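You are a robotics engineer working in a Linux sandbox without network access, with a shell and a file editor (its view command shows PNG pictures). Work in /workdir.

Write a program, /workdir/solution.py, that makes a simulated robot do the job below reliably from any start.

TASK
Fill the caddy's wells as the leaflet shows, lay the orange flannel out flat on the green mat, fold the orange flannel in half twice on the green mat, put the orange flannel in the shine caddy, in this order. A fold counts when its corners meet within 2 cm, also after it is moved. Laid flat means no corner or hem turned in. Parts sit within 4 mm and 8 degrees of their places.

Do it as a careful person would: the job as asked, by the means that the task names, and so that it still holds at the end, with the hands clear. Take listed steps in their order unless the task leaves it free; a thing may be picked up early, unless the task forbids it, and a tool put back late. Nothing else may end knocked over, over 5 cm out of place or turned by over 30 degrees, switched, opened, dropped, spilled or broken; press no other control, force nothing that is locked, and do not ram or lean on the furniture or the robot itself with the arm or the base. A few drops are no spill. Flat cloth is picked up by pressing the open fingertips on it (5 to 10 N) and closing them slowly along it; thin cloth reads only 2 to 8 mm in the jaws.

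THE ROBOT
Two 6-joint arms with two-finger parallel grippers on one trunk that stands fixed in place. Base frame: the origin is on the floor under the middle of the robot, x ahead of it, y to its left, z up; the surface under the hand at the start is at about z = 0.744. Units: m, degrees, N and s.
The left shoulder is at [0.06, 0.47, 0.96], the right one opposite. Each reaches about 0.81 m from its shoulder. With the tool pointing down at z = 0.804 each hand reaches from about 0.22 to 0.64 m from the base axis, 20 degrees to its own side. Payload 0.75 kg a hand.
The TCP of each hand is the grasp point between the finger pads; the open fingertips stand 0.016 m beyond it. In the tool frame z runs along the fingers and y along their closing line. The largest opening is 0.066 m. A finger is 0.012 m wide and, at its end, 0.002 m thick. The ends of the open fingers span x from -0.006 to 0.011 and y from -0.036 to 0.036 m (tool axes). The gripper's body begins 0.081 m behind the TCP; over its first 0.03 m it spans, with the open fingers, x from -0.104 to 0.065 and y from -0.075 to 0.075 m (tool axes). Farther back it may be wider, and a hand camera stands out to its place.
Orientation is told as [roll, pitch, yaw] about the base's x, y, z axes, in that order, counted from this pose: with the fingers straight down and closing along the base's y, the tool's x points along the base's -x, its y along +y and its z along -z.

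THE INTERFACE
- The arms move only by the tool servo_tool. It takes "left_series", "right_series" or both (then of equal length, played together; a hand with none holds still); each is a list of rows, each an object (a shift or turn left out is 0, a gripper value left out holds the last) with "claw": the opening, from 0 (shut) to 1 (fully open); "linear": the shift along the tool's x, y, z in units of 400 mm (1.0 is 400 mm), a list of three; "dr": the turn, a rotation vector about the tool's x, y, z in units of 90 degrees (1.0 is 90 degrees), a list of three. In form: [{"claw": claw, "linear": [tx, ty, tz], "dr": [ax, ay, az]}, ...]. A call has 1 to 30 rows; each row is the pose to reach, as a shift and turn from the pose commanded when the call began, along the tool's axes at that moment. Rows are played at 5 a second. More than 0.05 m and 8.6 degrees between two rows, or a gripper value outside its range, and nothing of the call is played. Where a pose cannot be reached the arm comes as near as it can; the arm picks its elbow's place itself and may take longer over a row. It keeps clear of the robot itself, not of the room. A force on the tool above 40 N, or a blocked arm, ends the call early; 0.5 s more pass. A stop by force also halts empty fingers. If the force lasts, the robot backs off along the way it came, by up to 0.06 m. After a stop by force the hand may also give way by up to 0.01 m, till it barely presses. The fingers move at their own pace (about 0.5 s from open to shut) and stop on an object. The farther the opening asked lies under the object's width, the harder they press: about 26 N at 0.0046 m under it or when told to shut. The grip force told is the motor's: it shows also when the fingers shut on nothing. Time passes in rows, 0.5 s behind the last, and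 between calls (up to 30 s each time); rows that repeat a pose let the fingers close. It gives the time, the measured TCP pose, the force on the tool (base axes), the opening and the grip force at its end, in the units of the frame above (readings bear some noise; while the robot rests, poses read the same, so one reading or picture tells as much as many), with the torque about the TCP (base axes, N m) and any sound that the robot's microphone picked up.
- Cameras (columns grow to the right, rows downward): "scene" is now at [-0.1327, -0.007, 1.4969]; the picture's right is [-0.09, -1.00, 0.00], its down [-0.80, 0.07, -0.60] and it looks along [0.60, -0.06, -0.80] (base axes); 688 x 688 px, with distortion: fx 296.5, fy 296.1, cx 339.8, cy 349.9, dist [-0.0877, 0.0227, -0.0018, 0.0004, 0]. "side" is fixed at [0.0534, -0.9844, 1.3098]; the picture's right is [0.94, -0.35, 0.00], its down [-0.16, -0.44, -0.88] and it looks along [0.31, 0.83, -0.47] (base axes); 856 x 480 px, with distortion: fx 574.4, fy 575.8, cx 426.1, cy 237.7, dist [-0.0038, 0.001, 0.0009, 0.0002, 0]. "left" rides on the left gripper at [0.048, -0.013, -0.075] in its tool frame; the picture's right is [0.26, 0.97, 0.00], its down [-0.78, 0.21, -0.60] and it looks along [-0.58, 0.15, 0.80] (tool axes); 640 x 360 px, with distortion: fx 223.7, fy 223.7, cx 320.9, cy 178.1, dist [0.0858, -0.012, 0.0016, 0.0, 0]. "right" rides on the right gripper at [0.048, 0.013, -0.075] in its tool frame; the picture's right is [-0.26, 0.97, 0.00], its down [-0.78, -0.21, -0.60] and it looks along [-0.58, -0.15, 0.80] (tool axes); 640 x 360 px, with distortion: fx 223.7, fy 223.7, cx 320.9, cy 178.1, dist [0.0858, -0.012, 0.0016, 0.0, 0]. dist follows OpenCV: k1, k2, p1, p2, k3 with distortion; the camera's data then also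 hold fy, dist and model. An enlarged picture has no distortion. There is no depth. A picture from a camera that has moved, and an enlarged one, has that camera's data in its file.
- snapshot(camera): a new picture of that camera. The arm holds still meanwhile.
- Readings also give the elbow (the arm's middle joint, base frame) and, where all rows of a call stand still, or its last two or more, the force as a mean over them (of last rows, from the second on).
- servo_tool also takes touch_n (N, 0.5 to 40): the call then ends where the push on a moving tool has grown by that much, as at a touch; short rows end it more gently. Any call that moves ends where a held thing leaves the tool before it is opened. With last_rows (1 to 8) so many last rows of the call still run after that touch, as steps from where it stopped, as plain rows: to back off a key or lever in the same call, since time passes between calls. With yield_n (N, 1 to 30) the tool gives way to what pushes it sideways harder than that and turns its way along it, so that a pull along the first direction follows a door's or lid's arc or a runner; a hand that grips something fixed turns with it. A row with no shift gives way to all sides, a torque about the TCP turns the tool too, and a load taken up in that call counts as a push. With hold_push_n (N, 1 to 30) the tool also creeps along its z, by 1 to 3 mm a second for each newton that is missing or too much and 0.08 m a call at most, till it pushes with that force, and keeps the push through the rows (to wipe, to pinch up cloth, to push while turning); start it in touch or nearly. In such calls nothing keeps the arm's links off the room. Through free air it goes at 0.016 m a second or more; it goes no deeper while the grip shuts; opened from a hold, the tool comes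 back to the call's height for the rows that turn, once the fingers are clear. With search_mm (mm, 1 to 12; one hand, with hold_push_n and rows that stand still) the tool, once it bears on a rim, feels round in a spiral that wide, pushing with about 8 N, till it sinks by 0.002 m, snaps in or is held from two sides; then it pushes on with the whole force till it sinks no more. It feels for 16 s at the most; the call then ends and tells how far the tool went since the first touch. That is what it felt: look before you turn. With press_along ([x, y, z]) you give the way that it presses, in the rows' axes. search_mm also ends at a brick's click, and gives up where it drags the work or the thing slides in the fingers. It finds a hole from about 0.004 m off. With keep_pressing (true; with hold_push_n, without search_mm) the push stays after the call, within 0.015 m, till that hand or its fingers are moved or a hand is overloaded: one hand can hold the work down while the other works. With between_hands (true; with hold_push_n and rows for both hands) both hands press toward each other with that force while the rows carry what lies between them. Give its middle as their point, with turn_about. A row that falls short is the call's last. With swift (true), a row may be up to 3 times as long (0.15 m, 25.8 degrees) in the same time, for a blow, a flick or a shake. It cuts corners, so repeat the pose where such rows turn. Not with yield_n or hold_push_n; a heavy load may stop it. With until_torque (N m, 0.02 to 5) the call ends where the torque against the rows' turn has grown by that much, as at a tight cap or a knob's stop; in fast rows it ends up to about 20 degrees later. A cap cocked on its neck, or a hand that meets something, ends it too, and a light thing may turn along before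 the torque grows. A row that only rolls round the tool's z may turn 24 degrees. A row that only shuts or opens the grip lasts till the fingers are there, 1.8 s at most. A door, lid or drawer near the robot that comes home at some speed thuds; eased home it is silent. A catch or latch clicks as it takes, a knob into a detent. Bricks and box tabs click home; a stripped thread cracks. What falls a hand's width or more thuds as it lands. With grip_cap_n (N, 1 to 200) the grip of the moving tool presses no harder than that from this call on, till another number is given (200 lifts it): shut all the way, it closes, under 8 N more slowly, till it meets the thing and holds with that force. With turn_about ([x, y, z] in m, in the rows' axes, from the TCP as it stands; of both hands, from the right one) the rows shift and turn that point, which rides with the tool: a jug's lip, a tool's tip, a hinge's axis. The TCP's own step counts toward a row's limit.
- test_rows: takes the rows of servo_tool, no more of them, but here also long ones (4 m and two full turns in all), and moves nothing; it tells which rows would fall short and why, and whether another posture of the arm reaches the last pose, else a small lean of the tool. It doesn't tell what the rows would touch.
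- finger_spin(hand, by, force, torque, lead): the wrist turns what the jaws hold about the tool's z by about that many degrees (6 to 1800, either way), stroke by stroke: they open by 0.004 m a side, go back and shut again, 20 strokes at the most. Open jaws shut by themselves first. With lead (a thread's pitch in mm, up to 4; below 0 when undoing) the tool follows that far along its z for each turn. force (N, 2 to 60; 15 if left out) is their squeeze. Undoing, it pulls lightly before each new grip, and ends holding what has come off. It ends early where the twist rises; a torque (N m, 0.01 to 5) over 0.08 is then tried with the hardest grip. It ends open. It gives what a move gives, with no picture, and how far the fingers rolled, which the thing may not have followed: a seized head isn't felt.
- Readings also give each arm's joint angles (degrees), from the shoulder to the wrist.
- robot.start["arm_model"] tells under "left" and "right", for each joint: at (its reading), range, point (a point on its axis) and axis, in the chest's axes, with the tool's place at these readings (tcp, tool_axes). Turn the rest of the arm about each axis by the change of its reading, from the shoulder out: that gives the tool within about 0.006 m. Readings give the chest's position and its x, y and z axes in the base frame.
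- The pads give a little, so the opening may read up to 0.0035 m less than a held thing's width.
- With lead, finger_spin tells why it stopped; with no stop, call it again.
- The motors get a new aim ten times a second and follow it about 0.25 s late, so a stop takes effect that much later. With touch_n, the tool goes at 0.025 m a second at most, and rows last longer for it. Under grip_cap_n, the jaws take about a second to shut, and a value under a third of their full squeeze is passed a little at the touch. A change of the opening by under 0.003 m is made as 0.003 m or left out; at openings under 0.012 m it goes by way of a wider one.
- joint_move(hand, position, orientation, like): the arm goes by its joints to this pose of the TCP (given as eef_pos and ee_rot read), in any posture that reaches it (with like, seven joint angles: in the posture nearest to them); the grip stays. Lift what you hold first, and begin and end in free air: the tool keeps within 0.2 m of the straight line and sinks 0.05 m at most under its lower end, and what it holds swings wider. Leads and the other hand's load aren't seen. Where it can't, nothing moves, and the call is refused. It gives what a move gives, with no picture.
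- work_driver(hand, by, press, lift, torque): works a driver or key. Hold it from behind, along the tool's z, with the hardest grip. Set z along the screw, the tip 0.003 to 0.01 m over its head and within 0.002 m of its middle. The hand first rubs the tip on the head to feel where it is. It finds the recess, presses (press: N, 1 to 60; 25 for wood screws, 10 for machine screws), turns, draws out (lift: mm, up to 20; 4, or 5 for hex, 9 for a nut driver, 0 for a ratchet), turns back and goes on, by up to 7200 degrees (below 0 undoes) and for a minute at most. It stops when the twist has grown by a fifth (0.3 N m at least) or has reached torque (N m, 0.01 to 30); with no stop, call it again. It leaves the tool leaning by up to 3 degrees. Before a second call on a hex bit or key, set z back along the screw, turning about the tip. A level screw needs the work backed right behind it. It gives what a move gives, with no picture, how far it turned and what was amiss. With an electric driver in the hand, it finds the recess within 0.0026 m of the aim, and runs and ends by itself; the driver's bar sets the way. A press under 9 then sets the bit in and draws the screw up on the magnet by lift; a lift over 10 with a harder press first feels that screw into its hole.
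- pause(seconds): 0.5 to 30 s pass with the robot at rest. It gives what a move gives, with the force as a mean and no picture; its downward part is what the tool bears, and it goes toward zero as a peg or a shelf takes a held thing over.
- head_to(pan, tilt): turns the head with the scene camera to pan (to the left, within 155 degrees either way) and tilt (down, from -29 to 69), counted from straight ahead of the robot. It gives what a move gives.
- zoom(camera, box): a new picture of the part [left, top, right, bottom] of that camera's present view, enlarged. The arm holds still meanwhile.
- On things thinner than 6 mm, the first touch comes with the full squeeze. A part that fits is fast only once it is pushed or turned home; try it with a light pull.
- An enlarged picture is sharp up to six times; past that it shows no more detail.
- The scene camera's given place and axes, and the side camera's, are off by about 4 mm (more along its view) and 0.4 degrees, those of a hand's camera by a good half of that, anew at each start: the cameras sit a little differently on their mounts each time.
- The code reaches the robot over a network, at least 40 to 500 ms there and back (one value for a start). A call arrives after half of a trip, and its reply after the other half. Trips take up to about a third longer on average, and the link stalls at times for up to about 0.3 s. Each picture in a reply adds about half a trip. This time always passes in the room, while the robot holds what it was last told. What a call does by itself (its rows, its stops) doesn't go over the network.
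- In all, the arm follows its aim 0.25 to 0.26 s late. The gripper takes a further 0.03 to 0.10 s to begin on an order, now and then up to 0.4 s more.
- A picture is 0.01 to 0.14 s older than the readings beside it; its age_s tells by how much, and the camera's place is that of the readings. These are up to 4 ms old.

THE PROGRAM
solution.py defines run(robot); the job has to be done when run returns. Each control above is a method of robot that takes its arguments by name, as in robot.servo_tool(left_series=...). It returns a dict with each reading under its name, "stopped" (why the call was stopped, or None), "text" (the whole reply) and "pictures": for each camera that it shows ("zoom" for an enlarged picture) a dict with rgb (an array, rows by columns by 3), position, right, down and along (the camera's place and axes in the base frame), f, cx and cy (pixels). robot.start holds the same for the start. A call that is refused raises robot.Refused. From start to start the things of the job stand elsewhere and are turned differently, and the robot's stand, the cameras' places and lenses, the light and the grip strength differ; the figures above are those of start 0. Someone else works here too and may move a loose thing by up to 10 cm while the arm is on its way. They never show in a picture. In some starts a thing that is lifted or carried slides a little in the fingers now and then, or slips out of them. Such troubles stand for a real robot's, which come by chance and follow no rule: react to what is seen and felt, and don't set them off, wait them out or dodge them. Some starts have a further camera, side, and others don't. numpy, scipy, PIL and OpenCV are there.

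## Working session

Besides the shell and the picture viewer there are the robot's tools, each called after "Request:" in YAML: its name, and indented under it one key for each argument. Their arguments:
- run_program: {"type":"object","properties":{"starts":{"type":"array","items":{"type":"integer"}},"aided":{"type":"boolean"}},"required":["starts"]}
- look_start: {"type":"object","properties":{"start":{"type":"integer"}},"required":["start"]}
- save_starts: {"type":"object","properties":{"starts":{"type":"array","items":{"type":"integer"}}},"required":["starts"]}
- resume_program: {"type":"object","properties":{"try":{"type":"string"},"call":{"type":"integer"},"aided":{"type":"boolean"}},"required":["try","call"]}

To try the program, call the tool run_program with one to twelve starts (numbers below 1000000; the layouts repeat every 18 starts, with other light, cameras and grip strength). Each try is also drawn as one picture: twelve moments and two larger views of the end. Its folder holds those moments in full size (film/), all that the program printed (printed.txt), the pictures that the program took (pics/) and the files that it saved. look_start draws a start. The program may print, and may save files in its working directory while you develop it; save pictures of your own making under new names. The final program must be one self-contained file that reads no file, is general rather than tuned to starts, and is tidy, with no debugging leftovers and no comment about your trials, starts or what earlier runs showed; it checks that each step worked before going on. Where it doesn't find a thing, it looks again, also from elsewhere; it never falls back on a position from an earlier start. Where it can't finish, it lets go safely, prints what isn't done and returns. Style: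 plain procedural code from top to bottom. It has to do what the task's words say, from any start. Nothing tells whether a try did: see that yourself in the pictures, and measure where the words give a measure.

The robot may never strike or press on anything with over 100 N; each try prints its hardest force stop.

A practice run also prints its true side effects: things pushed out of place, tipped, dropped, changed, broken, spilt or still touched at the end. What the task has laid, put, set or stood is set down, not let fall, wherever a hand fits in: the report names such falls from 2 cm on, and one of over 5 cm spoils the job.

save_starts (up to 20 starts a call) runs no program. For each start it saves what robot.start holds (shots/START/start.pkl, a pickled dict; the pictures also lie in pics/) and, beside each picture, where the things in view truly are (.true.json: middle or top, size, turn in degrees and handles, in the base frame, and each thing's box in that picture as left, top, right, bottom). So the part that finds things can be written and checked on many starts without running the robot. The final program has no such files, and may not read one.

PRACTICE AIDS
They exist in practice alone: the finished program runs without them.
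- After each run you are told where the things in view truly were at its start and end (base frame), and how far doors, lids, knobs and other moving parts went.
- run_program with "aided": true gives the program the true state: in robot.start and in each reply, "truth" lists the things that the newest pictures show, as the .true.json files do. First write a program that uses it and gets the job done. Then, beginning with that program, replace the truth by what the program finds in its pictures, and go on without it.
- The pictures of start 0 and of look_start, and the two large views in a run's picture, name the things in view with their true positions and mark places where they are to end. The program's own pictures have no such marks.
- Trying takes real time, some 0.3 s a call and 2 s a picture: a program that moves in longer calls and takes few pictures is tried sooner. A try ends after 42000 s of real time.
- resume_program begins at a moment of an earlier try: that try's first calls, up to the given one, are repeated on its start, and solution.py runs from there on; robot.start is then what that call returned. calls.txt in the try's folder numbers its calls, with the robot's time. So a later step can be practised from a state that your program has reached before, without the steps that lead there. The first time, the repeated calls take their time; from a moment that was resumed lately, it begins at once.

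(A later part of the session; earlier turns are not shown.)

View /workdir/pics/m.png

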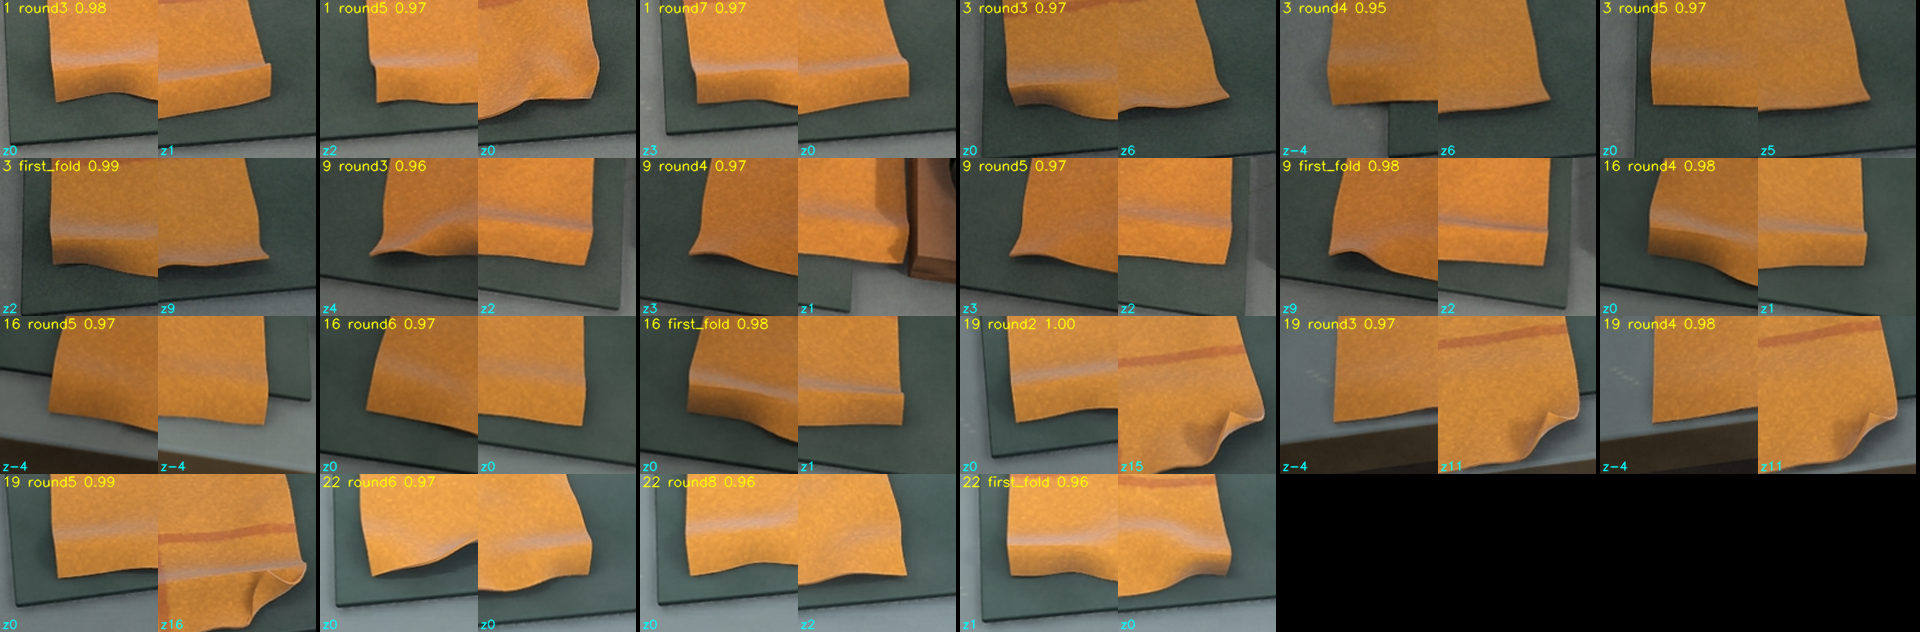

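```bash
cd /workdir && ls dev/ && wc -l dev/[0-9]*_*.py && cat dev/35_flannel.py
```

```text
10_core.py
20_survey.py
25_hands.py
30_parts.py
35_flannel.py
40_cloth.py
45_hems.py
50_flatten.py
60_fold.py
70_stow.py
80_job.py
__pycache__
_cache.py
_dbl12.py
_flat12.py
_laid12.py
_quart12.py
_slid12.py
_state.py
_v.py
base0.py
both.sh
build.sh
cache.py
calls.py
cl.sh
corners.py
crops.py
dbg.py
dry.py
e1.py
e10.py
e11.py
e12.py
e13.py
e14.py
e15.py
e16.py
e17.py
e18.py
e19.py
e2.py
e20.py
e21.py
e22.py
e23.py
e24.py
e25.py
e26.py
e27.py
e28.py
e29.py
e3.py
e30.py
e31.py
e32.py
e33.py
e34.py
e35.py
e4.py
e40.py
e5.py
e6.py
e7.py
e8.py
e9.py
ex.py
fl.sh
fl2.sh
last.sh
lg.sh
load.py
mont.py
obs1.pkl
old_cloth.py
old_flannel.py
old_flatten.py
old_flatten2.py
old_flatten3.py
old_flatten4.py
old_fold.py
old_fold2.py
old_fold3.py
old_fold4.py
old_fold5.py
old_fold6.py
old_fold7.py
old_fold8.py
old_hems.py
old_parts.py
old_parts2.py
peeks.py
resume.py
seq.py
sh.sh
shape.py
sim.py
t1.py
t10.py
t11.py
t12.py
t13.py
t14.py
t15.py
t16.py
t17.py
t18.py
t19.py
t2.py
t20.py
t21.py
t22.py
t23.py
t24.py
t25.py
t26.py
t27.py
t28.py
t29.py
t3.py
t30.py
t31.py
t32.py
t33.py
t34.py
t4.py
t40.py
t41.py
t42.py
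t43.py
t44.py
t45.py
t46.py
t5.py
t50.py
t51.py
t52.py
t53.py
t54.py
t55.py
t56.py
t57.py
t6.py
t7.py
t8.py
t9.py
tips.py
util.py
   459 dev/10_core.py
   368 dev/20_survey.py
   122 dev/25_hands.py
   439 dev/30_parts.py
   161 dev/35_flannel.py
   137 dev/40_cloth.py
   105 dev/45_hems.py
   257 dev/50_flatten.py
   106 dev/60_fold.py
    92 dev/70_stow.py
    34 dev/80_job.py
  2280 total


# ---------------------------------------------------------------- seeing the flannel

FLANNEL = 0.27  # the length of its sides
FIRST_STRIPE = 0.06  # how far from a corner the first red stripe crosses each hem
CLOTH_Z = 0.745
CELL = 0.001


def tints_at(view, points):
    """The warmth and redness seen at points. The flannel's warmth is about 1.3 where it faces the camera, less on folds."""
    red, green, blue = np.moveaxis(sample(log_colours(view, 0.6), project(view, points)), -1, 0)
    warmth = np.where(red > 0, red - blue - state["bench"][0] + state["bench"][2], 0)
    return warmth, red - green - 0.39 * warmth


def map_flannel(view, low, high, cell=CELL):
    """Maps of the flannel from above, or None."""
    grid = level_grid(low, high, cell, CLOTH_Z)
    warmth, redness = tints_at(view, grid)
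    over_caddy = np.all(np.abs(to_frame(state["caddy"], grid)[..., :2] - [0.008, -0.008]) < CADDY_HALF + 0.012 + cell, -1)
    cores = patches(opened(warmth > 0.9, 3), 0.0004 / cell ** 2)
    near = cv2.distanceTransform(np.uint8(~np.any(cores, 0)), cv2.DIST_L2, 3) * cell < 0.012 if cores else False
    found = patches(near & (warmth > np.where(over_caddy, 0.9, 0.4)), 0.008 / cell ** 2)
    if not found:
        return None
    return {"grid": grid, "warmth": warmth, "stripes": redness - np.median(redness[found[0]]), "mask": filled(found[0])}


def outline_of(flannel):
    """The outline as evenly spaced points, anticlockwise from above."""
    rows = max(cv2.findContours(flannel["mask"].astype(np.uint8), cv2.RETR_EXTERNAL, cv2.CHAIN_APPROX_NONE)[0], key=len)
    points = gaussian_filter1d(flannel["grid"][rows[:, 0, 1], rows[:, 0, 0]], 0.8, axis=0, mode="wrap")
    if cv2.contourArea(points[:, :2].astype(np.float32), True) < 0:
        points = points[::-1]
    points = np.r_[points, points[:1]]
    run = np.r_[0, np.cumsum(np.linalg.norm(np.diff(points, axis=0), axis=1))]
    return np.stack([np.interp(np.arange(0, run[-1], CELL), run, points[:, k]) for k in range(3)], -1)


def mapped(flannel, name, points):
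    """Values of one of the flannel's maps at points."""
    cells = (np.asarray(points) - flannel["grid"][0, 0])[..., 1::-1] / CELL
    return sample(flannel[name].astype(np.float32), cells)


def stripe_depths(flannel, start, end):
    """How far to the left of a line a stripe runs along it, near its start, its middle and its end."""
    depths = np.arange(0.018, 0.095, CELL)
    lines = start + np.linspace(0.04, 0.96, 60)[:, None, None] * (end - start) + depths[:, None] * np.cross(UP, unit(end - start))
    redness = np.median(mapped(flannel, "stripes", lines).reshape(3, 20, -1), 1)
    return depths[gaussian_filter1d(redness, 1.5, axis=1).argmax(1)]


def dent_depths(flannel, start, end):
    """How far to the left of a line the flannel begins, at a hundred places along it."""
    depths = np.arange(-0.02, 0.08, CELL)
    lines = np.linspace(start, end, 100)[:, None] + depths[:, None] * np.cross(UP, unit(end - start))
    return depths[((mapped(flannel, "mask", lines) > 0.5) | (depths == depths[-1])).argmax(1)]


def courses(outline, blur):
    """The bearing of the outline at each of its points, smoothed over so many of them."""
    tangents = gaussian_filter1d(outline, blur, axis=0, order=1, mode="wrap")
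    return np.arctan2(tangents[:, 1], tangents[:, 0])


def stripe_contrast(flannel, starts, bearings, reaches):
    """How clearly a stripe runs along each ray from starts, up to 1."""
    ways = np.stack([np.cos(bearings), np.sin(bearings), 0 * bearings], -1)[..., None, None, :]
    points = starts[..., None, None, :] + reaches[:, None, None] * ways + np.c_[[-0.007, 0.0, 0.007]] * np.cross(UP, ways)
    redness = np.where(mapped(flannel, "mask", points) > 0.99, mapped(flannel, "stripes", points), np.nan)
    return np.nan_to_num(np.clip(redness[..., 1] - redness[..., ::2].max(-1), -0.05, 0.2)).mean(-1) / 0.2


def hem_signs(flannel):
    """For each point of the outline: how clearly a stripe meets it squarely, and how much it looks like a thin edge."""
    outline, course = flannel["outline"], courses(flannel["outline"], 12)
    slants = np.radians(np.arange(-60, 61, 7.5))
    contrast = stripe_contrast(flannel, outline[:, None], course[:, None] + math.pi / 2 + slants, np.arange(0.004, 0.032, 0.002))
    best = contrast.max(1)
    crossing = (best == maximum_filter1d(best, 31, mode="wrap")) * np.clip(3 * best - 0.5, 0, 1) * np.exp(
        -(slants[contrast.argmax(1)] / 0.6) ** 4)
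    inward = np.stack([-np.sin(course), np.cos(course), 0 * course], -1)
    beside = stripe_contrast(flannel, outline[:, None] + np.c_[np.arange(0.052, 0.071, 0.002)] * inward[:, None],
                             np.repeat(course[:, None], 10, 1), np.arange(-0.012, 0.013, 0.003)).max(1)
    return crossing, np.clip(2 * beside, 0, 1), mapped(flannel, "warmth", outline + 0.003 * inward) - np.percentile(flannel["warmth"][flannel["mask"]], 60)


def find_hems(flannel):
    """Stretches of the outline, each from its left end to its right one, the likeliest hems first.

    Three stripes cross a hem squarely, and a fourth runs beside it."""
    outline, fine = flannel["outline"], courses(flannel["outline"], 4)
    bends = np.abs(wrapped(np.roll(fine, -10) - np.roll(fine, 10)))
    kinks = (bends > 0.85) & (bends == maximum_filter1d(bends, 15, mode="wrap"))
    crossing, beside, rim = hem_signs(flannel)
    hems = []
    for middle in {*np.flatnonzero(crossing > 0.1), *range(0, len(outline), 40)}:
        halves, stripes = [], 0.6 * crossing[middle]
        for way in (-1, 1):
            half = (middle + way * np.arange(170)) % len(outline)
            stripe = 55 + np.argmax(crossing[half[55:100]])
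            crossed = crossing[half[stripe]] * (np.abs(wrapped(fine[half[:stripe - 8]] - fine[middle])).max() < 1.2)
            first, last = (stripe + 10, stripe + 60) if crossed > 0.1 else (0, 135)
            halves.append(half[:first + np.argmax(np.r_[kinks[half[first:last]], True]) + 1])
            stripes += crossed
        run = np.r_[halves[0][:0:-1], halves[1]]
        chord = outline[run[-1]] - outline[run[0]]
        if np.linalg.norm(chord) > 0.13:
            score = (0.3 + stripes) * (1 + beside[run].mean()) * np.linalg.norm(chord) * (1.5 - unit(chord)[1])
            hems.append({"points": outline[run], "score": score, "stripes": stripes, "beside": beside[run].mean(), "rim": np.median(rim[run])})
    return sorted(hems, key=lambda hem: -hem["score"])


def fit_box(outline):
    """The corners where the four straight sides of an outline meet: far left, near left, near right, far right."""
    yaw = wrapped(math.radians(cv2.minAreaRect(outline[:, :2].astype(np.float32))[2]), math.pi / 2)
    local = to_frame((0, 0, yaw), outline)
    low, high = local.min(0), local.max(0)
    sides = []
    for axis, bound in ((0, high), (1, high), (0, low), (1, low)):
        share = (local[:, 1 - axis] - low[1 - axis]) / (high - low)[1 - axis]
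        side = outline[(np.abs(local[:, axis] - bound[axis]) < 0.4 * (high - low)[axis]) & (np.abs(share - 0.5) < 0.36)]
        if len(side) < 10:
            return from_frame((0, 0, yaw), [[high[0], high[1], CLOTH_Z], [low[0], high[1], CLOTH_Z],
                                            [low[0], low[1], CLOTH_Z], [high[0], low[1], CLOTH_Z]])
        dx, dy, x, y = cv2.fitLine(side[:, :2].astype(np.float32) / CELL, cv2.DIST_HUBER, 0, 0.01, 0.01).ravel()
        sides.append(np.cross([x * CELL, y * CELL, 1.0], [dx, dy, 0.0]))
    meets = np.cross(sides, np.roll(sides, -1, 0))
    return np.c_[meets[:, :2] / meets[:, 2:], [CLOTH_Z] * 4]


def describe(flannel):
    flannel["outline"] = outline_of(flannel)
    flannel["middle"] = flannel["grid"][flannel["mask"]].mean(0)
    flannel["area"] = flannel["mask"].sum() * CELL ** 2
    flannel["box"] = box = fit_box(flannel["outline"])
    flannel["sides"] = np.linalg.norm(box - np.roll(box, 1, 0), axis=1)
    flannel["gaps"] = np.linalg.norm(flannel["outline"] - box[:, None], axis=2).min(1)
    flannel["dents"] = np.array([dent_depths(flannel, box[k], box[(k + 1) % 4]) for k in range(4)])
    flannel["tucks"] = FIRST_STRIPE - np.array([stripe_depths(flannel, box[k], box[(k + 1) % 4]) for k in range(4)])
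    flannel["frame"] = np.r_[box.mean(0)[:2], bearing(box[0] + box[3] - box[1] - box[2])]
    return flannel


def look_at_flannel():
    """Finds the flannel in a wide view and maps it from an enlarged one. The hands must be out of the way."""
    for attempt in range(3):
        view = scene_view()
        state["bench"] = bench_seen(view)
        rough = map_flannel(view, BENCH_LOW, BENCH_HIGH, 0.003)
        if rough is not None:
            points = rough["grid"][rough["mask"]]
            low, high = points.min(0) - 0.025, points.max(0) + 0.025
            flannel = map_flannel(scene_zoom(corners_of(np.r_[(low + high)[:2] / 2, 0], (high - low) / 2, CLOTH_Z)),
                                  low, high)
            if flannel is not None:
                return describe(flannel)
    raise Trouble("the flannel was not found")
```

```bash
cd /workdir && cat dev/40_*.py dev/45_*.py
```

```text
# ---------------------------------------------------------------- handling cloth


def pressing(hand, point, facing, pitch=0, tilt=np.zeros(3)):
    """A free pose with both fingertips on the surface at a point, pitched about as asked, or None."""
    for lean in sorted(range(-44, 45, 2), key=lambda lean: abs(lean - pitch)):
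        heel = 0.0035 + 0.003 * abs(math.sin(math.radians(lean)))
        pose = leaning(hand, surface_at(point) + heel * UP, facing, heading(facing), [lean], tilt)
        if pose is not None:
            return pose
    return None


def thickness(hand):
    """What the shut jaws hold, with what their squeeze takes away."""
    return opening(hand) + 0.000022 * state["readings"][hand + "_finger_force"]


def holding(hands):
    return all(opening(hand) > 0.001 for hand in hands)


def bear_down(hands, push):
    """Has the motors press the fingertips straight down with a force, where they stand."""
    aims = {}
    for hand in hands:
        q, first = readings_for(hand, *state["goal"][hand]), state["aim"][hand]
        state["push"][hand], state["going"][hand] = push, np.array([0.0, push > 0, 0.0, 0.0, 0.0, 0.0])
        aims[hand] = [blend(hand, first, motor_aim(hand, q, state["going"][hand]), share, False) for share in (0.25, 0.5, 0.75, 1.0)]
    play(aims)


def slide_jaws(shifts, width):
    """Brings the pressing jaws slowly to a width, while each hand moves by its shift. Near their end they shut at once."""
    first, starts, push = max(opening(hand) for hand in shifts), goals(shifts), max(state["push"].values())
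    for _ in range(4):
        now = max(opening(hand) for hand in shifts)
        widths = np.linspace(now, width, math.ceil(abs(width - now) / 0.0045 + 1e-6) + 1)[1:]
        widths = np.repeat(np.r_[widths[:-1][widths[:-1] > 0.012], width], 2)
        shares = (np.convolve(np.r_[now, widths], [0.5, 0.5], "valid") - first) / (width - first)
        if not follow({hand: [shifted(starts[hand], shift * share) for share in shares] for hand, shift in shifts.items()},
                      widths=widths)["stopped"]:
            break
        for hand, shift in shifts.items():
            state["goal"][hand] = shifted(starts[hand], shift * (opening(hand) - first) / (width - first))
        bear_down(shifts, push)
    set_jaws({hand: width for hand in shifts})


def rise(hands, shift):
    """Lifts the hands off the surface that they pressed on."""
    bear_down(hands, 0.0)
    go(goals(hands), shift, step=0.012)


def press(poses, push):
    """Sets the fingertips down exactly, from just above, and presses."""
    go(poses, 0.004 * UP, step=0.007)
    settle(poses, 0.0008, 3)
    go(poses, step=0.004)
    bear_down(poses, push)


def pinch(poses, shifts, width, push=8.0, doubled=(), lift=0.02 * UP):
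    """From above their poses, presses the open fingertips on the cloth, closes them along it and lifts a little.

    Each hand moves by its shift as the jaws gather the cloth. One that stays empty tries again, more firmly."""
    empty = poses
    for more in (0.0, 3.0):
        go(empty, 0.025 * UP, step=0.02, jaws=width)
        press(empty, push + more)
        peek(empty, "push")
        slide_jaws({hand: shifts[hand] for hand in empty}, 0.0)
        peek(empty, "shut")
        rise(empty, lift)
        peek(empty, "up")
        empty = {hand: pose for hand, pose in empty.items() if thickness(hand) < (0.0035 if hand in doubled else 0.0017)}
        if not empty:
            return True
    return False


def let_go(hands):
    """Opens the jaws over the cloth and lifts them clear of it."""
    set_jaws({hand: 0.04 for hand in hands}, 4)
    go(goals(hands), 0.06 * UP, step=0.02)


def pat(hand, point, facing):
    """Presses the cloth down at a point with shut fingertips."""
    pose = pressing(hand, point, facing)
    if pose is not None:
        approach({hand: pose}, 0.1)
        go({hand: pose}, 0.04 * UP, step=0.02, jaws=0.0)
        settle([hand], 0.001, 2)
        go({hand: pose}, 0.003 * UP, step=0.006)
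        bear_down([hand], 10.0)
        rise([hand], 0.08 * UP)


def drag(starts, ends):
    """Presses the shut fingertips of both hands on the cloth at two points and slides it. False if they can't reach."""
    for hands, facing in itertools.product((HANDS, HANDS[::-1]), np.radians([70, 55, 40, 25, 10])):
        first, last = ({hand: pressing(hand, point, -SIDE[hand] * facing, 10) for hand, point in zip(hands, points)}
                       for points in (starts, ends))
        if None not in [*first.values(), *last.values()] and apart(first) and apart(last):
            approach(first)
            go(first, 0.02 * UP, step=0.02, jaws=0.0)
            press(first, 5.0)
            go(last, step=0.008)
            rise(HANDS, 0.06 * UP)
            return True
    return False


def slide_flannel(flannel, place):
    """Draws the open flannel to a place by the two corners that lead. False if the hands can't do that."""
    corners = corners_of((0.0, 0.0, 0.0), (0.105, 0.105), CLOTH_Z)
    lead = corners[np.argsort(corners @ to_frame(flannel["frame"], np.r_[place[:2], 0.0]))[2:]]
    lead = lead[np.argsort(-lead[:, 1])]
    return drag(from_frame(flannel["frame"], lead), from_frame(place, lead))


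def side_by_side(middle, across, span, turns, pitch=0):
    """Poses of both hands, span apart on a line with a bearing, each turned from it by its own angle."""
    for least in range(0, 50, 6):
        poses = {hand: carrying(hand, middle + SIDE[hand] * span / 2 * heading(across), across + turns[hand],
                                pitch * heading(across + turns[hand]), least) for hand in HANDS}
        if apart(poses):
            break
    return poses


def follow_all(poses, step):
    follow({hand: [pair[hand] for pair in poses] for hand in poses[0]}, step=step)


# ---------------------------------------------------------------- holding the flannel by a hem

HEM = 0.03  # how much of a hem is gathered into the jaws
HEM_WIDTH = 0.04
SIDE_GAP = 0.018  # how far from its ends both hands pinch a hem
HANGING = 0.24  # how far the flannel hangs down from them
FACE_TO_FACE = {"left": math.pi, "right": 0.0}
NEAR, FAR = -1, 1
# Reach and rise of the hands as the free hem meets the mat. It has to brush the mat first, or it tucks under.
BRUSH = ((-0.087, 0.042), (-0.087, 0.022), (-0.04, 0.009), (0.008, -0.004), (0.053, -0.036), (0.097, -0.077), (0.14, -0.108))


def line_of(left, right):
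    """The middle, bearing and length of the line from a point on the right to one on the left."""
    return (left + right) / 2, bearing(left - right), np.linalg.norm((left - right)[:2])


def flaw(flannel, hem):
    """How much is turned in along the near or the far hem and at its two corners."""
    k, tucks = 2 + hem, flannel["tucks"]
    return max(np.abs(flannel["dents"][k, 3:-3]).max(), *flannel["gaps"][[k, (k + 1) % 4]], *tucks[k], tucks[k - 1, -1],
               tucks[(k + 1) % 4, 0])


def hem_line(flannel, hem):
    """The line between the two places on the near or the far hem that lie nearest to its ends in a single layer."""
    k, ends = 2 + hem, []
    corners, dents = flannel["box"][[k, (k + 1) % 4]], flannel["dents"][k]
    inward, spacing = np.cross(UP, unit(corners[1] - corners[0])), np.linalg.norm(corners[1] - corners[0]) / 99
    for order, tuck in ((1, flannel["tucks"][k - 1, -1]), (-1, flannel["tucks"][(k + 1) % 4, 0])):
        missing = max(np.argmax(np.abs(dents[::order]) < 0.008) * spacing, tuck)
        index = round((SIDE_GAP + min(missing, 0.05) * (missing > 0.009)) / spacing)
        ends.append(np.linspace(*corners[::order], 100)[index] + np.median(dents[::order][index - 2:index + 3]) * inward)
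    return line_of(*ends[::-hem])


def hem_hold(point, across, span):
    """Poses of the hands that face each other over a hem, with a point midway between them."""
    return side_by_side(point, across, span, FACE_TO_FACE, 14)


def hem_grips(hem, middle, across, span):
    """Poses with the open jaws astride both ends of a line on a hem, or None if the hands have no room there."""
    inside = middle - hem * (HEM - HEM_WIDTH / 2) * heading(across - math.pi / 2)
    for pitch in (14, 22, 30):
        poses = {hand: pressing(hand, inside + SIDE[hand] * span / 2 * heading(across), across + FACE_TO_FACE[hand], pitch)
                 for hand in HANDS}
        if None not in poses.values() and apart(poses):
            return poses
    return None


def brush_path(place, way, length):
    """The points that the hands pass, between stand and leaflet, as they land a hem this far below them at a place."""
    points = from_frame(place, [[way * reach, 0.0, MAT_Z + length + rise] for reach, rise in BRUSH])
    points[:, 0] = np.clip(points[:, 0], PLATFORM_X + 0.025, min(state["mat"][0] + MAT_HALF - 0.01, 0.65))
    return points


def lift_by_hem(hem, line, start, yaw):
    """Both hands pinch a hem at the ends of a line, peel the flannel off and carry it to a point. False if they missed."""
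    (middle, across, span), poses = line, hem_grips(hem, *line)
    inward = -hem * heading(across - math.pi / 2)
    approach({hand: shifted(poses[hand], 0.015 * SIDE[hand] * heading(across)) for hand in HANDS})
    if not pinch(poses, {hand: (HEM_WIDTH / 2 + 0.001) * inward for hand in HANDS}, HEM_WIDTH, 8.0):
        let_go(HANDS)
        return False
    log("HEM", hem, "%.3f" % span, ["%.4f" % thickness(hand) for hand in HANDS])
    peeled = at_height(middle + 0.11 * inward, start[2])
    follow_all([hem_hold(at_height(peeled, MAT_Z + 0.18), across, span)]
               + [hem_hold(peeled + share * (start - peeled), across + share * wrapped(yaw + math.pi / 2 - across), span)
                  for share in np.linspace(0, 1, 5)], 0.025)
    return holding(HANDS)


def land_hem(points, yaw, span):
    """Takes the hands, with the flannel hanging from them, slowly to the first two points and briskly along the rest."""
    path = [hem_hold(point, yaw + math.pi / 2, span) for point in points]
    follow_all(path[:2], 0.025)
    peek(HANDS, "hang")
    follow_all(path[2:], 0.06)


def lay_hem(hem, middle, across, span):
    """Brings the near or far hem in the hands down to a line and lets it spring open there."""
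    def over(short, height):
        return hem_hold(at_height(middle - hem * short * heading(across - math.pi / 2), MAT_Z + height), across, span)

    follow_all([over(0.1, 0.07), over(0.065, 0.042), over(0.038, 0.028), over(0.018, 0.018)], 0.014)
    settle(HANDS, 0.001, 2)
    go(over(0.018 - HEM_WIDTH / 2, 0.018), step=0.004, jaws=HEM_WIDTH)
    go(over(0.018 - HEM_WIDTH / 2, 0.08), step=0.02)


def hem_place(place, hem):
    """The frame at the middle of the near or far hem of a flannel that lies flat at a place."""
    return np.r_[from_frame(place, [hem * FLANNEL / 2, 0.0, 0.0])[:2], place[2]]


def lay_out(hem, span, place):
    """Lays the flannel, which hangs by its near or far hem, flat at a place."""
    land_hem(brush_path(hem_place(place, -hem), hem, HANGING), place[2], span)
    lay_hem(hem, hem_place(place, hem), place[2] + math.pi / 2, span)
```

```bash
cd /workdir && cat dev/50_*.py dev/60_*.py
```

```text
# ---------------------------------------------------------------- laying the flannel flat

DIAGONAL = FLANNEL * math.sqrt(2)
BEAK = 0.034  # how far inside a corner it is pinched, across its diagonal
BEAK_WIDTH = 0.04


def work_place():
    """The frame on the mat where the flannel is to lie: as near the middle between the arms as the mat allows."""
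    wanted = to_frame(state["mat"], [0.4, 0.0, 0.0])
    return np.r_[from_frame(state["mat"], np.clip(wanted, -0.03, (0.042, 0.03, 0.0)))[:2], state["mat"][2]]


def handy_place(hem):
    """The frame nearest to the work place at which both hands reach the near or the far hem with room to spare."""
    x, y, yaw = work_place()
    for inward, share in sorted(itertools.product(np.arange(0, 0.05, 0.008), (1.0, 0.6, 0.3, 0.0)),
                                key=lambda option: 3 * option[0] + abs(y) * (1 - option[1])):
        grips = hem_grips(hem, hem_place([x - hem * (inward - 0.008), y * share, yaw], hem), yaw + math.pi / 2,
                          FLANNEL - 2 * SIDE_GAP - 0.03 * (hem == FAR))
        if grips is not None and all(axes[2, 2] < -0.9 for _, axes in grips.values()):
            return np.array([x - hem * inward, y * share, yaw])
    return work_place()


def lane():
    """A point between the arms, clear of the caddy and of the bench's edge."""
    return np.array([max(state["mat"][0] - 0.08, 0.34), max(state["mat"][1] + 0.01, 0.0), MAT_Z])


def is_open(flannel):
    return flannel["area"] > 0.78 * FLANNEL ** 2 and np.abs(flannel["sides"] - FLANNEL + 0.015).max() < 0.055


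def is_flat(flannel):
    return (max(flaw(flannel, NEAR), flaw(flannel, FAR), np.abs(flannel["dents"][:, 3:-3]).max()) < 0.009
            and flannel["sides"].min() > 0.965 * FLANNEL and flannel["area"] > 0.99 * FLANNEL ** 2)


def lies_on_mat(flannel):
    return np.abs(to_frame(state["mat"], flannel["box"])[:, :2]).max() < MAT_HALF + 0.005


def tip_grip(hand, tip, depth=BEAK, slants=(0, 15, -15, 30, -30, 45, -45, 60, -60)):
    """A pose that raises a ridge along the middle of a tip, or as nearly along it as the arm allows, or None."""
    point = tip["point"] + depth * tip["inward"]
    if np.all(np.abs(to_frame(state["caddy"], point)[:2]) < CADDY_HALF + 0.03):
        return None
    for slant, pitch in itertools.product(slants, (0, 12, 24)):
        facing = bearing(tip["inward"]) + math.radians(slant)
        pose = pressing(hand, point, facing, pitch) if abs(wrapped(facing - bearing(outward(hand, point)))) < 2.6 else None
        if pose is not None and apart({**goals(HANDS), hand: shifted(pose, 0.02 * tip["inward"])}):
            return pose
    return None


def take(hand, tip, pose):
    """Pinches a tip, moving inward as the jaws gather the cloth. Of two corners on each other it tries for the upper one."""
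    approach({hand: pose})
    state["slant"][hand] = wrapped(facing_of(hand) - bearing(tip["inward"]))
    taken = pinch({hand: pose}, {hand: 0.015 * tip["inward"]}, BEAK_WIDTH, 7.0)
    log("TAKE", hand, taken, "%.4f" % thickness(hand), "corner %.2f" % tip["corner"], "true %.3f" % np.linalg.norm(cloth_now()[:, :2] - tips_of(hand)[:2], axis=1).min())
    deeper = tip_grip(hand, tip, BEAK + 0.025)
    if taken and thickness(hand) > 0.0037 and tip["corner"] > 0.4 and deeper is not None:
        let_go([hand])
        taken = pinch({hand: deeper}, {hand: 0.008 * tip["inward"]}, BEAK_WIDTH, 4.0)
        log("RETAKE", hand, taken, "%.4f" % thickness(hand))
    return taken


def trail(hand):
    """Lifts the held flannel till it hangs free and trails it to the left, so that a corner lies farthest behind."""
    point, end = held_point(hand), np.array([lane()[0], 0.31 + 0.6 * lane()[1] if hand == "left" else 0.15, 0.0])
    start = np.array([end[0], max(end[1] - 0.5, state["mat"][1] - 0.13), 0.0])
    facing = -math.pi / 2 + state["slant"][hand] if hand == "left" else math.pi / 2
    rolls = [wrapped(angle - bearing(outward(hand, place))) for angle, place in ((facing_of(hand), point), (facing, start))]
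    path = []
    for share, z in ((0.0, 0.86), (0.1, 1.0), (0.3, 1.12), (0.6, 1.13), (1.0, 1.11)):
        place = at_height(point + share * (start - point), z)
        path.append(carrying(hand, place, bearing(outward(hand, place)) + rolls[0] + share * (rolls[1] - rolls[0])))
    follow({hand: path}, step=0.04)
    peek([hand], "hang")
    follow({hand: [carrying(hand, at_height(start + share * (end - start), MAT_Z + height), facing)
                   for share, height in ((0.3, 0.3), (0.58, 0.23), (0.82, 0.11), (0.93, 0.035), (1.0, 0.012))]}, step=0.03)
    return holding([hand])


def stretch():
    """Lifts what both hands hold and draws it taut. Gives the span, and the hands' turns from the line between them."""
    middle, line = (held_point("left") + held_point("right")) / 2, held_point("left") - held_point("right")
    span, across, high = np.linalg.norm(line), bearing(line), at_height(lane(), 1.03)
    turns = {hand: facing_of(hand) - across for hand in HANDS}
    follow_all([side_by_side(middle + np.array([share, share, rise]) * (high - middle),
                             across + share * wrapped(math.pi / 2 - across), span - 0.01, turns)
                for share, rise in ((0.0, 0.2), (0.1, 0.6), (0.4, 0.95), (0.7, 1.0), (1.0, 1.0))], 0.03)
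    for span in np.arange(min(span, 0.3) + 0.005, 0.335, 0.015):
        go(side_by_side(high, math.pi / 2, span, turns))
        reached = np.linalg.norm(tips_of("left") - tips_of("right"))
        if reached < span - 0.01 or not holding(HANDS):
            break
    log("STRETCH %.3f %.3f" % (span, reached), [opening(hand) for hand in HANDS])
    peek(HANDS, "hang")
    return reached, turns


def spread(length, span, turns):
    """Brings forward what hangs about this long from both hands, so that its lower edge brushes the mat and trails."""
    end = min(state["mat"][0] + MAT_HALF - 0.025, 0.32 + length)
    stages = [(PLATFORM_X + 0.025, length + 0.05), (PLATFORM_X + 0.025, length + 0.025), (end - length + 0.09, length - 0.04),
              (end - 0.06, 0.055), (end - 0.02, 0.025), (end, 0.012)]
    follow_all([side_by_side(np.array([x, lane()[1], MAT_Z + height]), state["mat"][2] + math.pi / 2, span, turns)
                for x, height in stages], 0.03)
    return holding(HANDS)


def next_corner(point, tip):
    """How likely a tip is the corner next to the one that is pinched at a point."""
    line = at_height(point - tip["point"], 0.0)
    angle = abs(wrapped(bearing(line) - bearing(tip["inward"])))
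    return (tip["corner"] + 0.02) / (1 + ((np.linalg.norm(line) - 0.242) / 0.025) ** 4 + ((angle - 0.72) / 0.35) ** 4)


def first_tip(flannel):
    """The tip for the left hand to begin with, its grip, and whether the right hand can then take the next corner."""
    options = []
    for tip in flannel["tips"]:
        pose = tip_grip("left", tip)
        if pose is not None:
            point = tip["point"] + BEAK * tip["inward"]
            partner = max([next_corner(point, second) for second in flannel["tips"]
                           if unit(point - second["point"])[1] > 0.35 and tip_grip("right", second)], default=0.0)
            paired = min(partner, tip["corner"]) > 0.18
            options.append((tip["corner"] + paired * (1 + partner + 0.4 * tip["inward"][0])
                            + np.linalg.norm(tip["point"] - flannel["middle"]), tip, pose, paired))
    return max(options, key=lambda option: option[0], default=(0, None, None, False))[1:]


def off_centre(flannel, tip):
    """The tip, moved along one of its hems if the flannel lies there."""
    for aside in np.outer([0.028, -0.028], np.cross(UP, tip["inward"])):
        point = tip["point"] + 0.023 * tip["inward"] + aside
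        if mapped(flannel, "mask", [point + BEAK * tip["inward"] + 0.6 * aside])[0] > 0.5:
            return dict(tip, point=point, corner=0.0)
    return tip


def second_tip(flannel, least):
    """The tip for the right hand and its grip: the next corner if it shows this well, else a place by the farthest tip."""
    point = held_point("left")
    tips = [tip if next_corner(point, tip) > least else off_centre(flannel, tip) for tip in flannel["tips"]]
    options = [(tip, tip_grip("right", tip)) for tip in tips if tip["point"][1] < point[1] - 0.06]
    return max([option for option in options if option[1] is not None], default=(None, None), key=lambda option: (
        max(next_corner(point, option[0]), least), np.linalg.norm(option[0]["point"] + BEAK * option[0]["inward"] - point)))


def drag_over(hand, flannel, point):
    """Takes the reachable tip that is farthest from a point and trails the flannel by it."""
    for tip in sorted(flannel["tips"], key=lambda tip: -np.linalg.norm(tip["point"] - point) - 0.03 * tip["corner"]):
        pose = tip_grip(hand, tip)
        if pose is not None:
            return take(hand, tip, pose) and trail(hand)
    return False


def fetch(flannel):
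    """Pinches the flannel wherever a hand reaches it, well inside its outline, and trails it between the arms."""
    depths = cv2.distanceTransform(flannel["mask"].astype(np.uint8), cv2.DIST_L2, 3)[::8, ::8].ravel()
    for index in np.argsort(-depths)[:np.sum(depths > 12)]:
        point = flannel["grid"][::8, ::8].reshape(-1, 3)[index]
        hand, in_caddy = "left" if point[1] > 0 else "right", to_frame(state["caddy"], point)
        pose = pressing(hand, point, bearing(outward(hand, point)))
        clear = np.all(np.abs(in_caddy - TRAY_MIDDLE)[:2] < 0.07) or np.any(np.abs(in_caddy[:2]) > CADDY_HALF + 0.03)
        if clear and pose is not None:
            tip = {"point": point, "inward": outward(hand, point), "corner": 0.0}
            return take(hand, tip, pose) and trail(hand)
    raise Trouble("the flannel is out of reach")


def open_out(flannel):
    """Gets two neighbouring corners into the hands and spreads the flannel by them.

    Where none show, the two ends of the trailed flannel spread it as a skew triangle, whose apex is such a corner."""
    tip, pose, paired = first_tip(flannel)
    log("FIRST", None if tip is None else (tip["point"][:2], "%.2f" % tip["corner"]), paired)
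    if tip is None:
        fetch(flannel)
        return
    if not take("left", tip, pose) or not (paired or trail("left")):
        return
    if not paired and (tip["corner"] < 0.4 or second_tip(seen("look trailed")[0], 0.3)[0] is None):
        held = held_point("left")
        release()
        if not drag_over("left", seen("look drag")[0], held):
            return
    for least in (0.0 if paired else 0.3, 0.0):
        tip, pose = second_tip(seen("look held")[0], least)
        log("SECOND", None if tip is None else (tip["point"][:2], "%.2f %.2f" % (tip["corner"], next_corner(held_point("left"), tip))))
        if tip is None or not take("right", tip, pose):
            return
        span, turns = stretch()
        if not holding(HANDS):
            return
        if span < 0.25:
            spread(HANGING + 0.005, span, turns)
            return
        if not spread(DIAGONAL / 2, 0.94 * span, turns):
            return
        let_go(["right"])
        park(["right"])


def release():
    """Lays down whatever the hands hold and clears them away."""
    held = [hand for hand in HANDS if 0.001 < opening(hand) < 0.015]
    if len(held) == 1 and held_point(held[0])[2] > MAT_Z + 0.06:
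        park([other(held[0])])
        trail(held[0])
    if held:
        let_go(held)
    park(HANDS)


def smooth(flannel, hem):
    """Lifts the open flannel by a hem, so that the rest hangs out, and lays it down again. False if the hands can't."""
    line, place = hem_line(flannel, hem), handy_place(hem)
    log("SMOOTH", hem, "%.3f %.3f" % (flaw(flannel, NEAR), flaw(flannel, FAR)), line, place)
    if hem_grips(hem, *line) is None:
        log("SLIDE", flannel["frame"], place)
        if not slide_flannel(flannel, place - [0.004 * hem, 0.0, 0.0]):
            return False
        park(HANDS)
        line = hem_line(seen("look slid")[0], hem)
        if hem_grips(hem, *line) is None:
            return False
    if lift_by_hem(hem, line, brush_path(hem_place(place, -hem), hem, HANGING)[0], place[2]):
        lay_out(hem, line[2], place)
    return True


def lay_flat():
    """Works on the flannel until it lies flat on the mat, and gives its map."""
    state["slant"], passes = {hand: 0.0 for hand in HANDS}, []
    for count in range(STYLE["rounds"]):
        flannel = seen("look round%d" % count)[0]
        if is_flat(flannel) and lies_on_mat(flannel):
            return flannel
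        better = NEAR if flaw(flannel, NEAR) < max(flaw(flannel, FAR), 0.008) else FAR
        passes.append(-better if passes[-2:] == [better, better] else better)
        if is_flat(flannel) and abs(flannel["frame"][1] - work_place()[1]) < 0.04 and slide_flannel(flannel, work_place()):
            passes.pop()
        elif not (is_open(flannel) and len(passes) < 7 and smooth(flannel, passes[-1])):
            passes.clear()
            open_out(flannel)
        release()
    raise Trouble("the flannel would not lie flat")


# ---------------------------------------------------------------- folding

def folding_hand():
    """The hand that makes the second fold, from its own side."""
    return "right" if state["mat"][1] < 0 else "left"


def fold_place():
    """The frame at the middle of the open edge of the doubled flannel: on the mat, where the hands reach it best."""
    room = MAT_HALF - 0.015 - np.array([FLANNEL / 4, FLANNEL / 2, 0.0])
    middle = np.clip(to_frame(state["mat"], [0.38, 0.075 * SIDE[folding_hand()], 0.0]), -room, room)
    return np.r_[from_frame(state["mat"], middle - [FLANNEL / 4, 0, 0])[:2], state["mat"][2]]


def free_hem(place, width):
    """The middle and bearing of the hem that has been laid down at a place, or None if it is not spread there."""
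    region = corners_of(np.r_[from_frame(place, [0.04, 0, 0])[:2], place[2]], (0.09, width / 2 + 0.04), CLOTH_Z)
    flannel = map_flannel(scene_zoom(region), region.min(0), region.max(0))
    VIEWS[-1][1]["tag"] = "look free"
    if flannel is None:
        return None
    along = to_frame(place, flannel["grid"])[..., 0]
    flannel["mask"] &= along < along[flannel["mask"]].min() + 0.075
    outline = outline_of(flannel)
    left, right = fit_box(outline)[1:3]
    gap = max(np.linalg.norm(outline - corner, axis=1).min() for corner in (left, right))
    tucked = np.abs(stripe_depths(flannel, left, right) - FIRST_STRIPE).max()
    log("FREE", np.ravel([to_frame(place, c)[:2] for c in (left, right)]), "gap %.3f" % gap, stripe_depths(flannel, left, right))
    middle, across, length = line_of(left, right)
    return (middle, across) if max(gap, tucked) < 0.01 and abs(length - width) < 0.015 else None


def first_fold(flannel):
    """Both hands take the near hem, lay the flannel down away from the robot and bring that hem back onto the other."""
    line, place = hem_line(flannel, NEAR), fold_place()
    start, span = brush_path(place, FAR, HANGING)[0], line[2]
    if hem_grips(NEAR, *line) is None:
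        slide_flannel(flannel, handy_place(NEAR) + [0.004, 0.0, 0.0])
        return
    if not lift_by_hem(NEAR, line, start, place[2]):
        return
    for lower in (0.0, 0.007, -0.005, 0.014):
        land_hem([*brush_path(place, FAR, HANGING - lower), from_frame(place, [0.18, 0.0, MAT_Z + 0.108])], place[2], span)
        free = free_hem(place, span + 2 * SIDE_GAP)
        if not holding(HANDS):
            return
        if free is not None:
            mark("free")
            lay_hem(NEAR, *free, span)
            return
        go(hem_hold(from_frame(place, [0.09, 0.0, start[2]]), place[2] + math.pi / 2, span))
    lay_out(NEAR, span, handy_place(NEAR))


def is_doubled(flannel):
    """Whether the flannel lies folded once on the mat. The upper layer's stripe shows where its hem lies."""
    depths = stripe_depths(flannel, *flannel["box"][1:3])
    log("DOUBLED", depths)
    return (flannel["gaps"].max() < 0.014 and np.abs(flannel["sides"][::2] - FLANNEL - 0.005).max() < 0.016
            and np.abs(flannel["sides"][1::2] - FLANNEL / 2 - 0.005).max() < 0.014
            and np.abs(depths - FIRST_STRIPE - 0.005).max() < 0.018)


def open_corner(flannel):
    """Where the four corners of the twice folded flannel meet, and the way from there to its middle."""
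    corner = flannel["box"][1 if folding_hand() == "right" else 2]
    return corner, level(flannel["box"].mean(0) - corner)


def second_fold(flannel):
    """One hand pinches both layers of the short hem on its side, near the open corner, and carries it onto the other."""
    hand = folding_hand()
    corner, closed, target, beside = (flannel["box"][k] for k in ((2, 3, 1, 0) if hand == "right" else (1, 0, 2, 3)))
    start, end = corner + 0.04 * unit(closed - corner), target + 0.04 * unit(beside - target)
    way, facing = level(end - start), bearing(closed - corner)
    pose = pressing(hand, start + (HEM - HEM_WIDTH / 2) * way, facing)
    if pose is None:
        return
    approach({hand: pose})
    if not pinch({hand: pose}, {hand: (HEM_WIDTH / 2 + 0.001) * way}, HEM_WIDTH, 10.0, [hand], 0.02 * UP + 0.015 * way):
        let_go([hand])
        return
    log("THICK", thickness(hand))

    def over(share, height, beyond=0.0):
        point = (1 - share) * (start + HEM * way) + share * (end - 0.035 * way) + beyond * way
        return carrying(hand, at_height(point, MAT_Z + height), facing)

    follow({hand: [over(0.25, 0.068), over(0.45, 0.095), over(0.6, 0.09), over(0.8, 0.062), over(0.95, 0.032), over(1.0, 0.018)]}, step=0.015)
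    settle([hand], 0.001, 2)
    go({hand: over(1.0, 0.012)})
    peek([hand], "laid")
    go({hand: over(1.0, 0.012, HEM_WIDTH / 2)}, step=0.004, jaws=HEM_WIDTH)
    follow({hand: [over(1.0, 0.012, HEM_WIDTH / 2 + 0.02), over(1.0, 0.012, HEM_WIDTH / 2 + 0.04)]}, step=0.007)
    peek([hand], "swept")
    go({hand: over(1.0, 0.08, HEM_WIDTH / 2 + 0.04)}, step=0.02)
    park([hand])
    flannel = seen("look carried")[0]
    corner, inward = open_corner(flannel)
    pat("right", corner + 0.028 * inward, bearing(outward("right", corner)))


def is_quartered(flannel):
    return flannel["gaps"].max() < 0.018 and np.abs(flannel["sides"] - FLANNEL / 2 - 0.005).max() < 0.02
```

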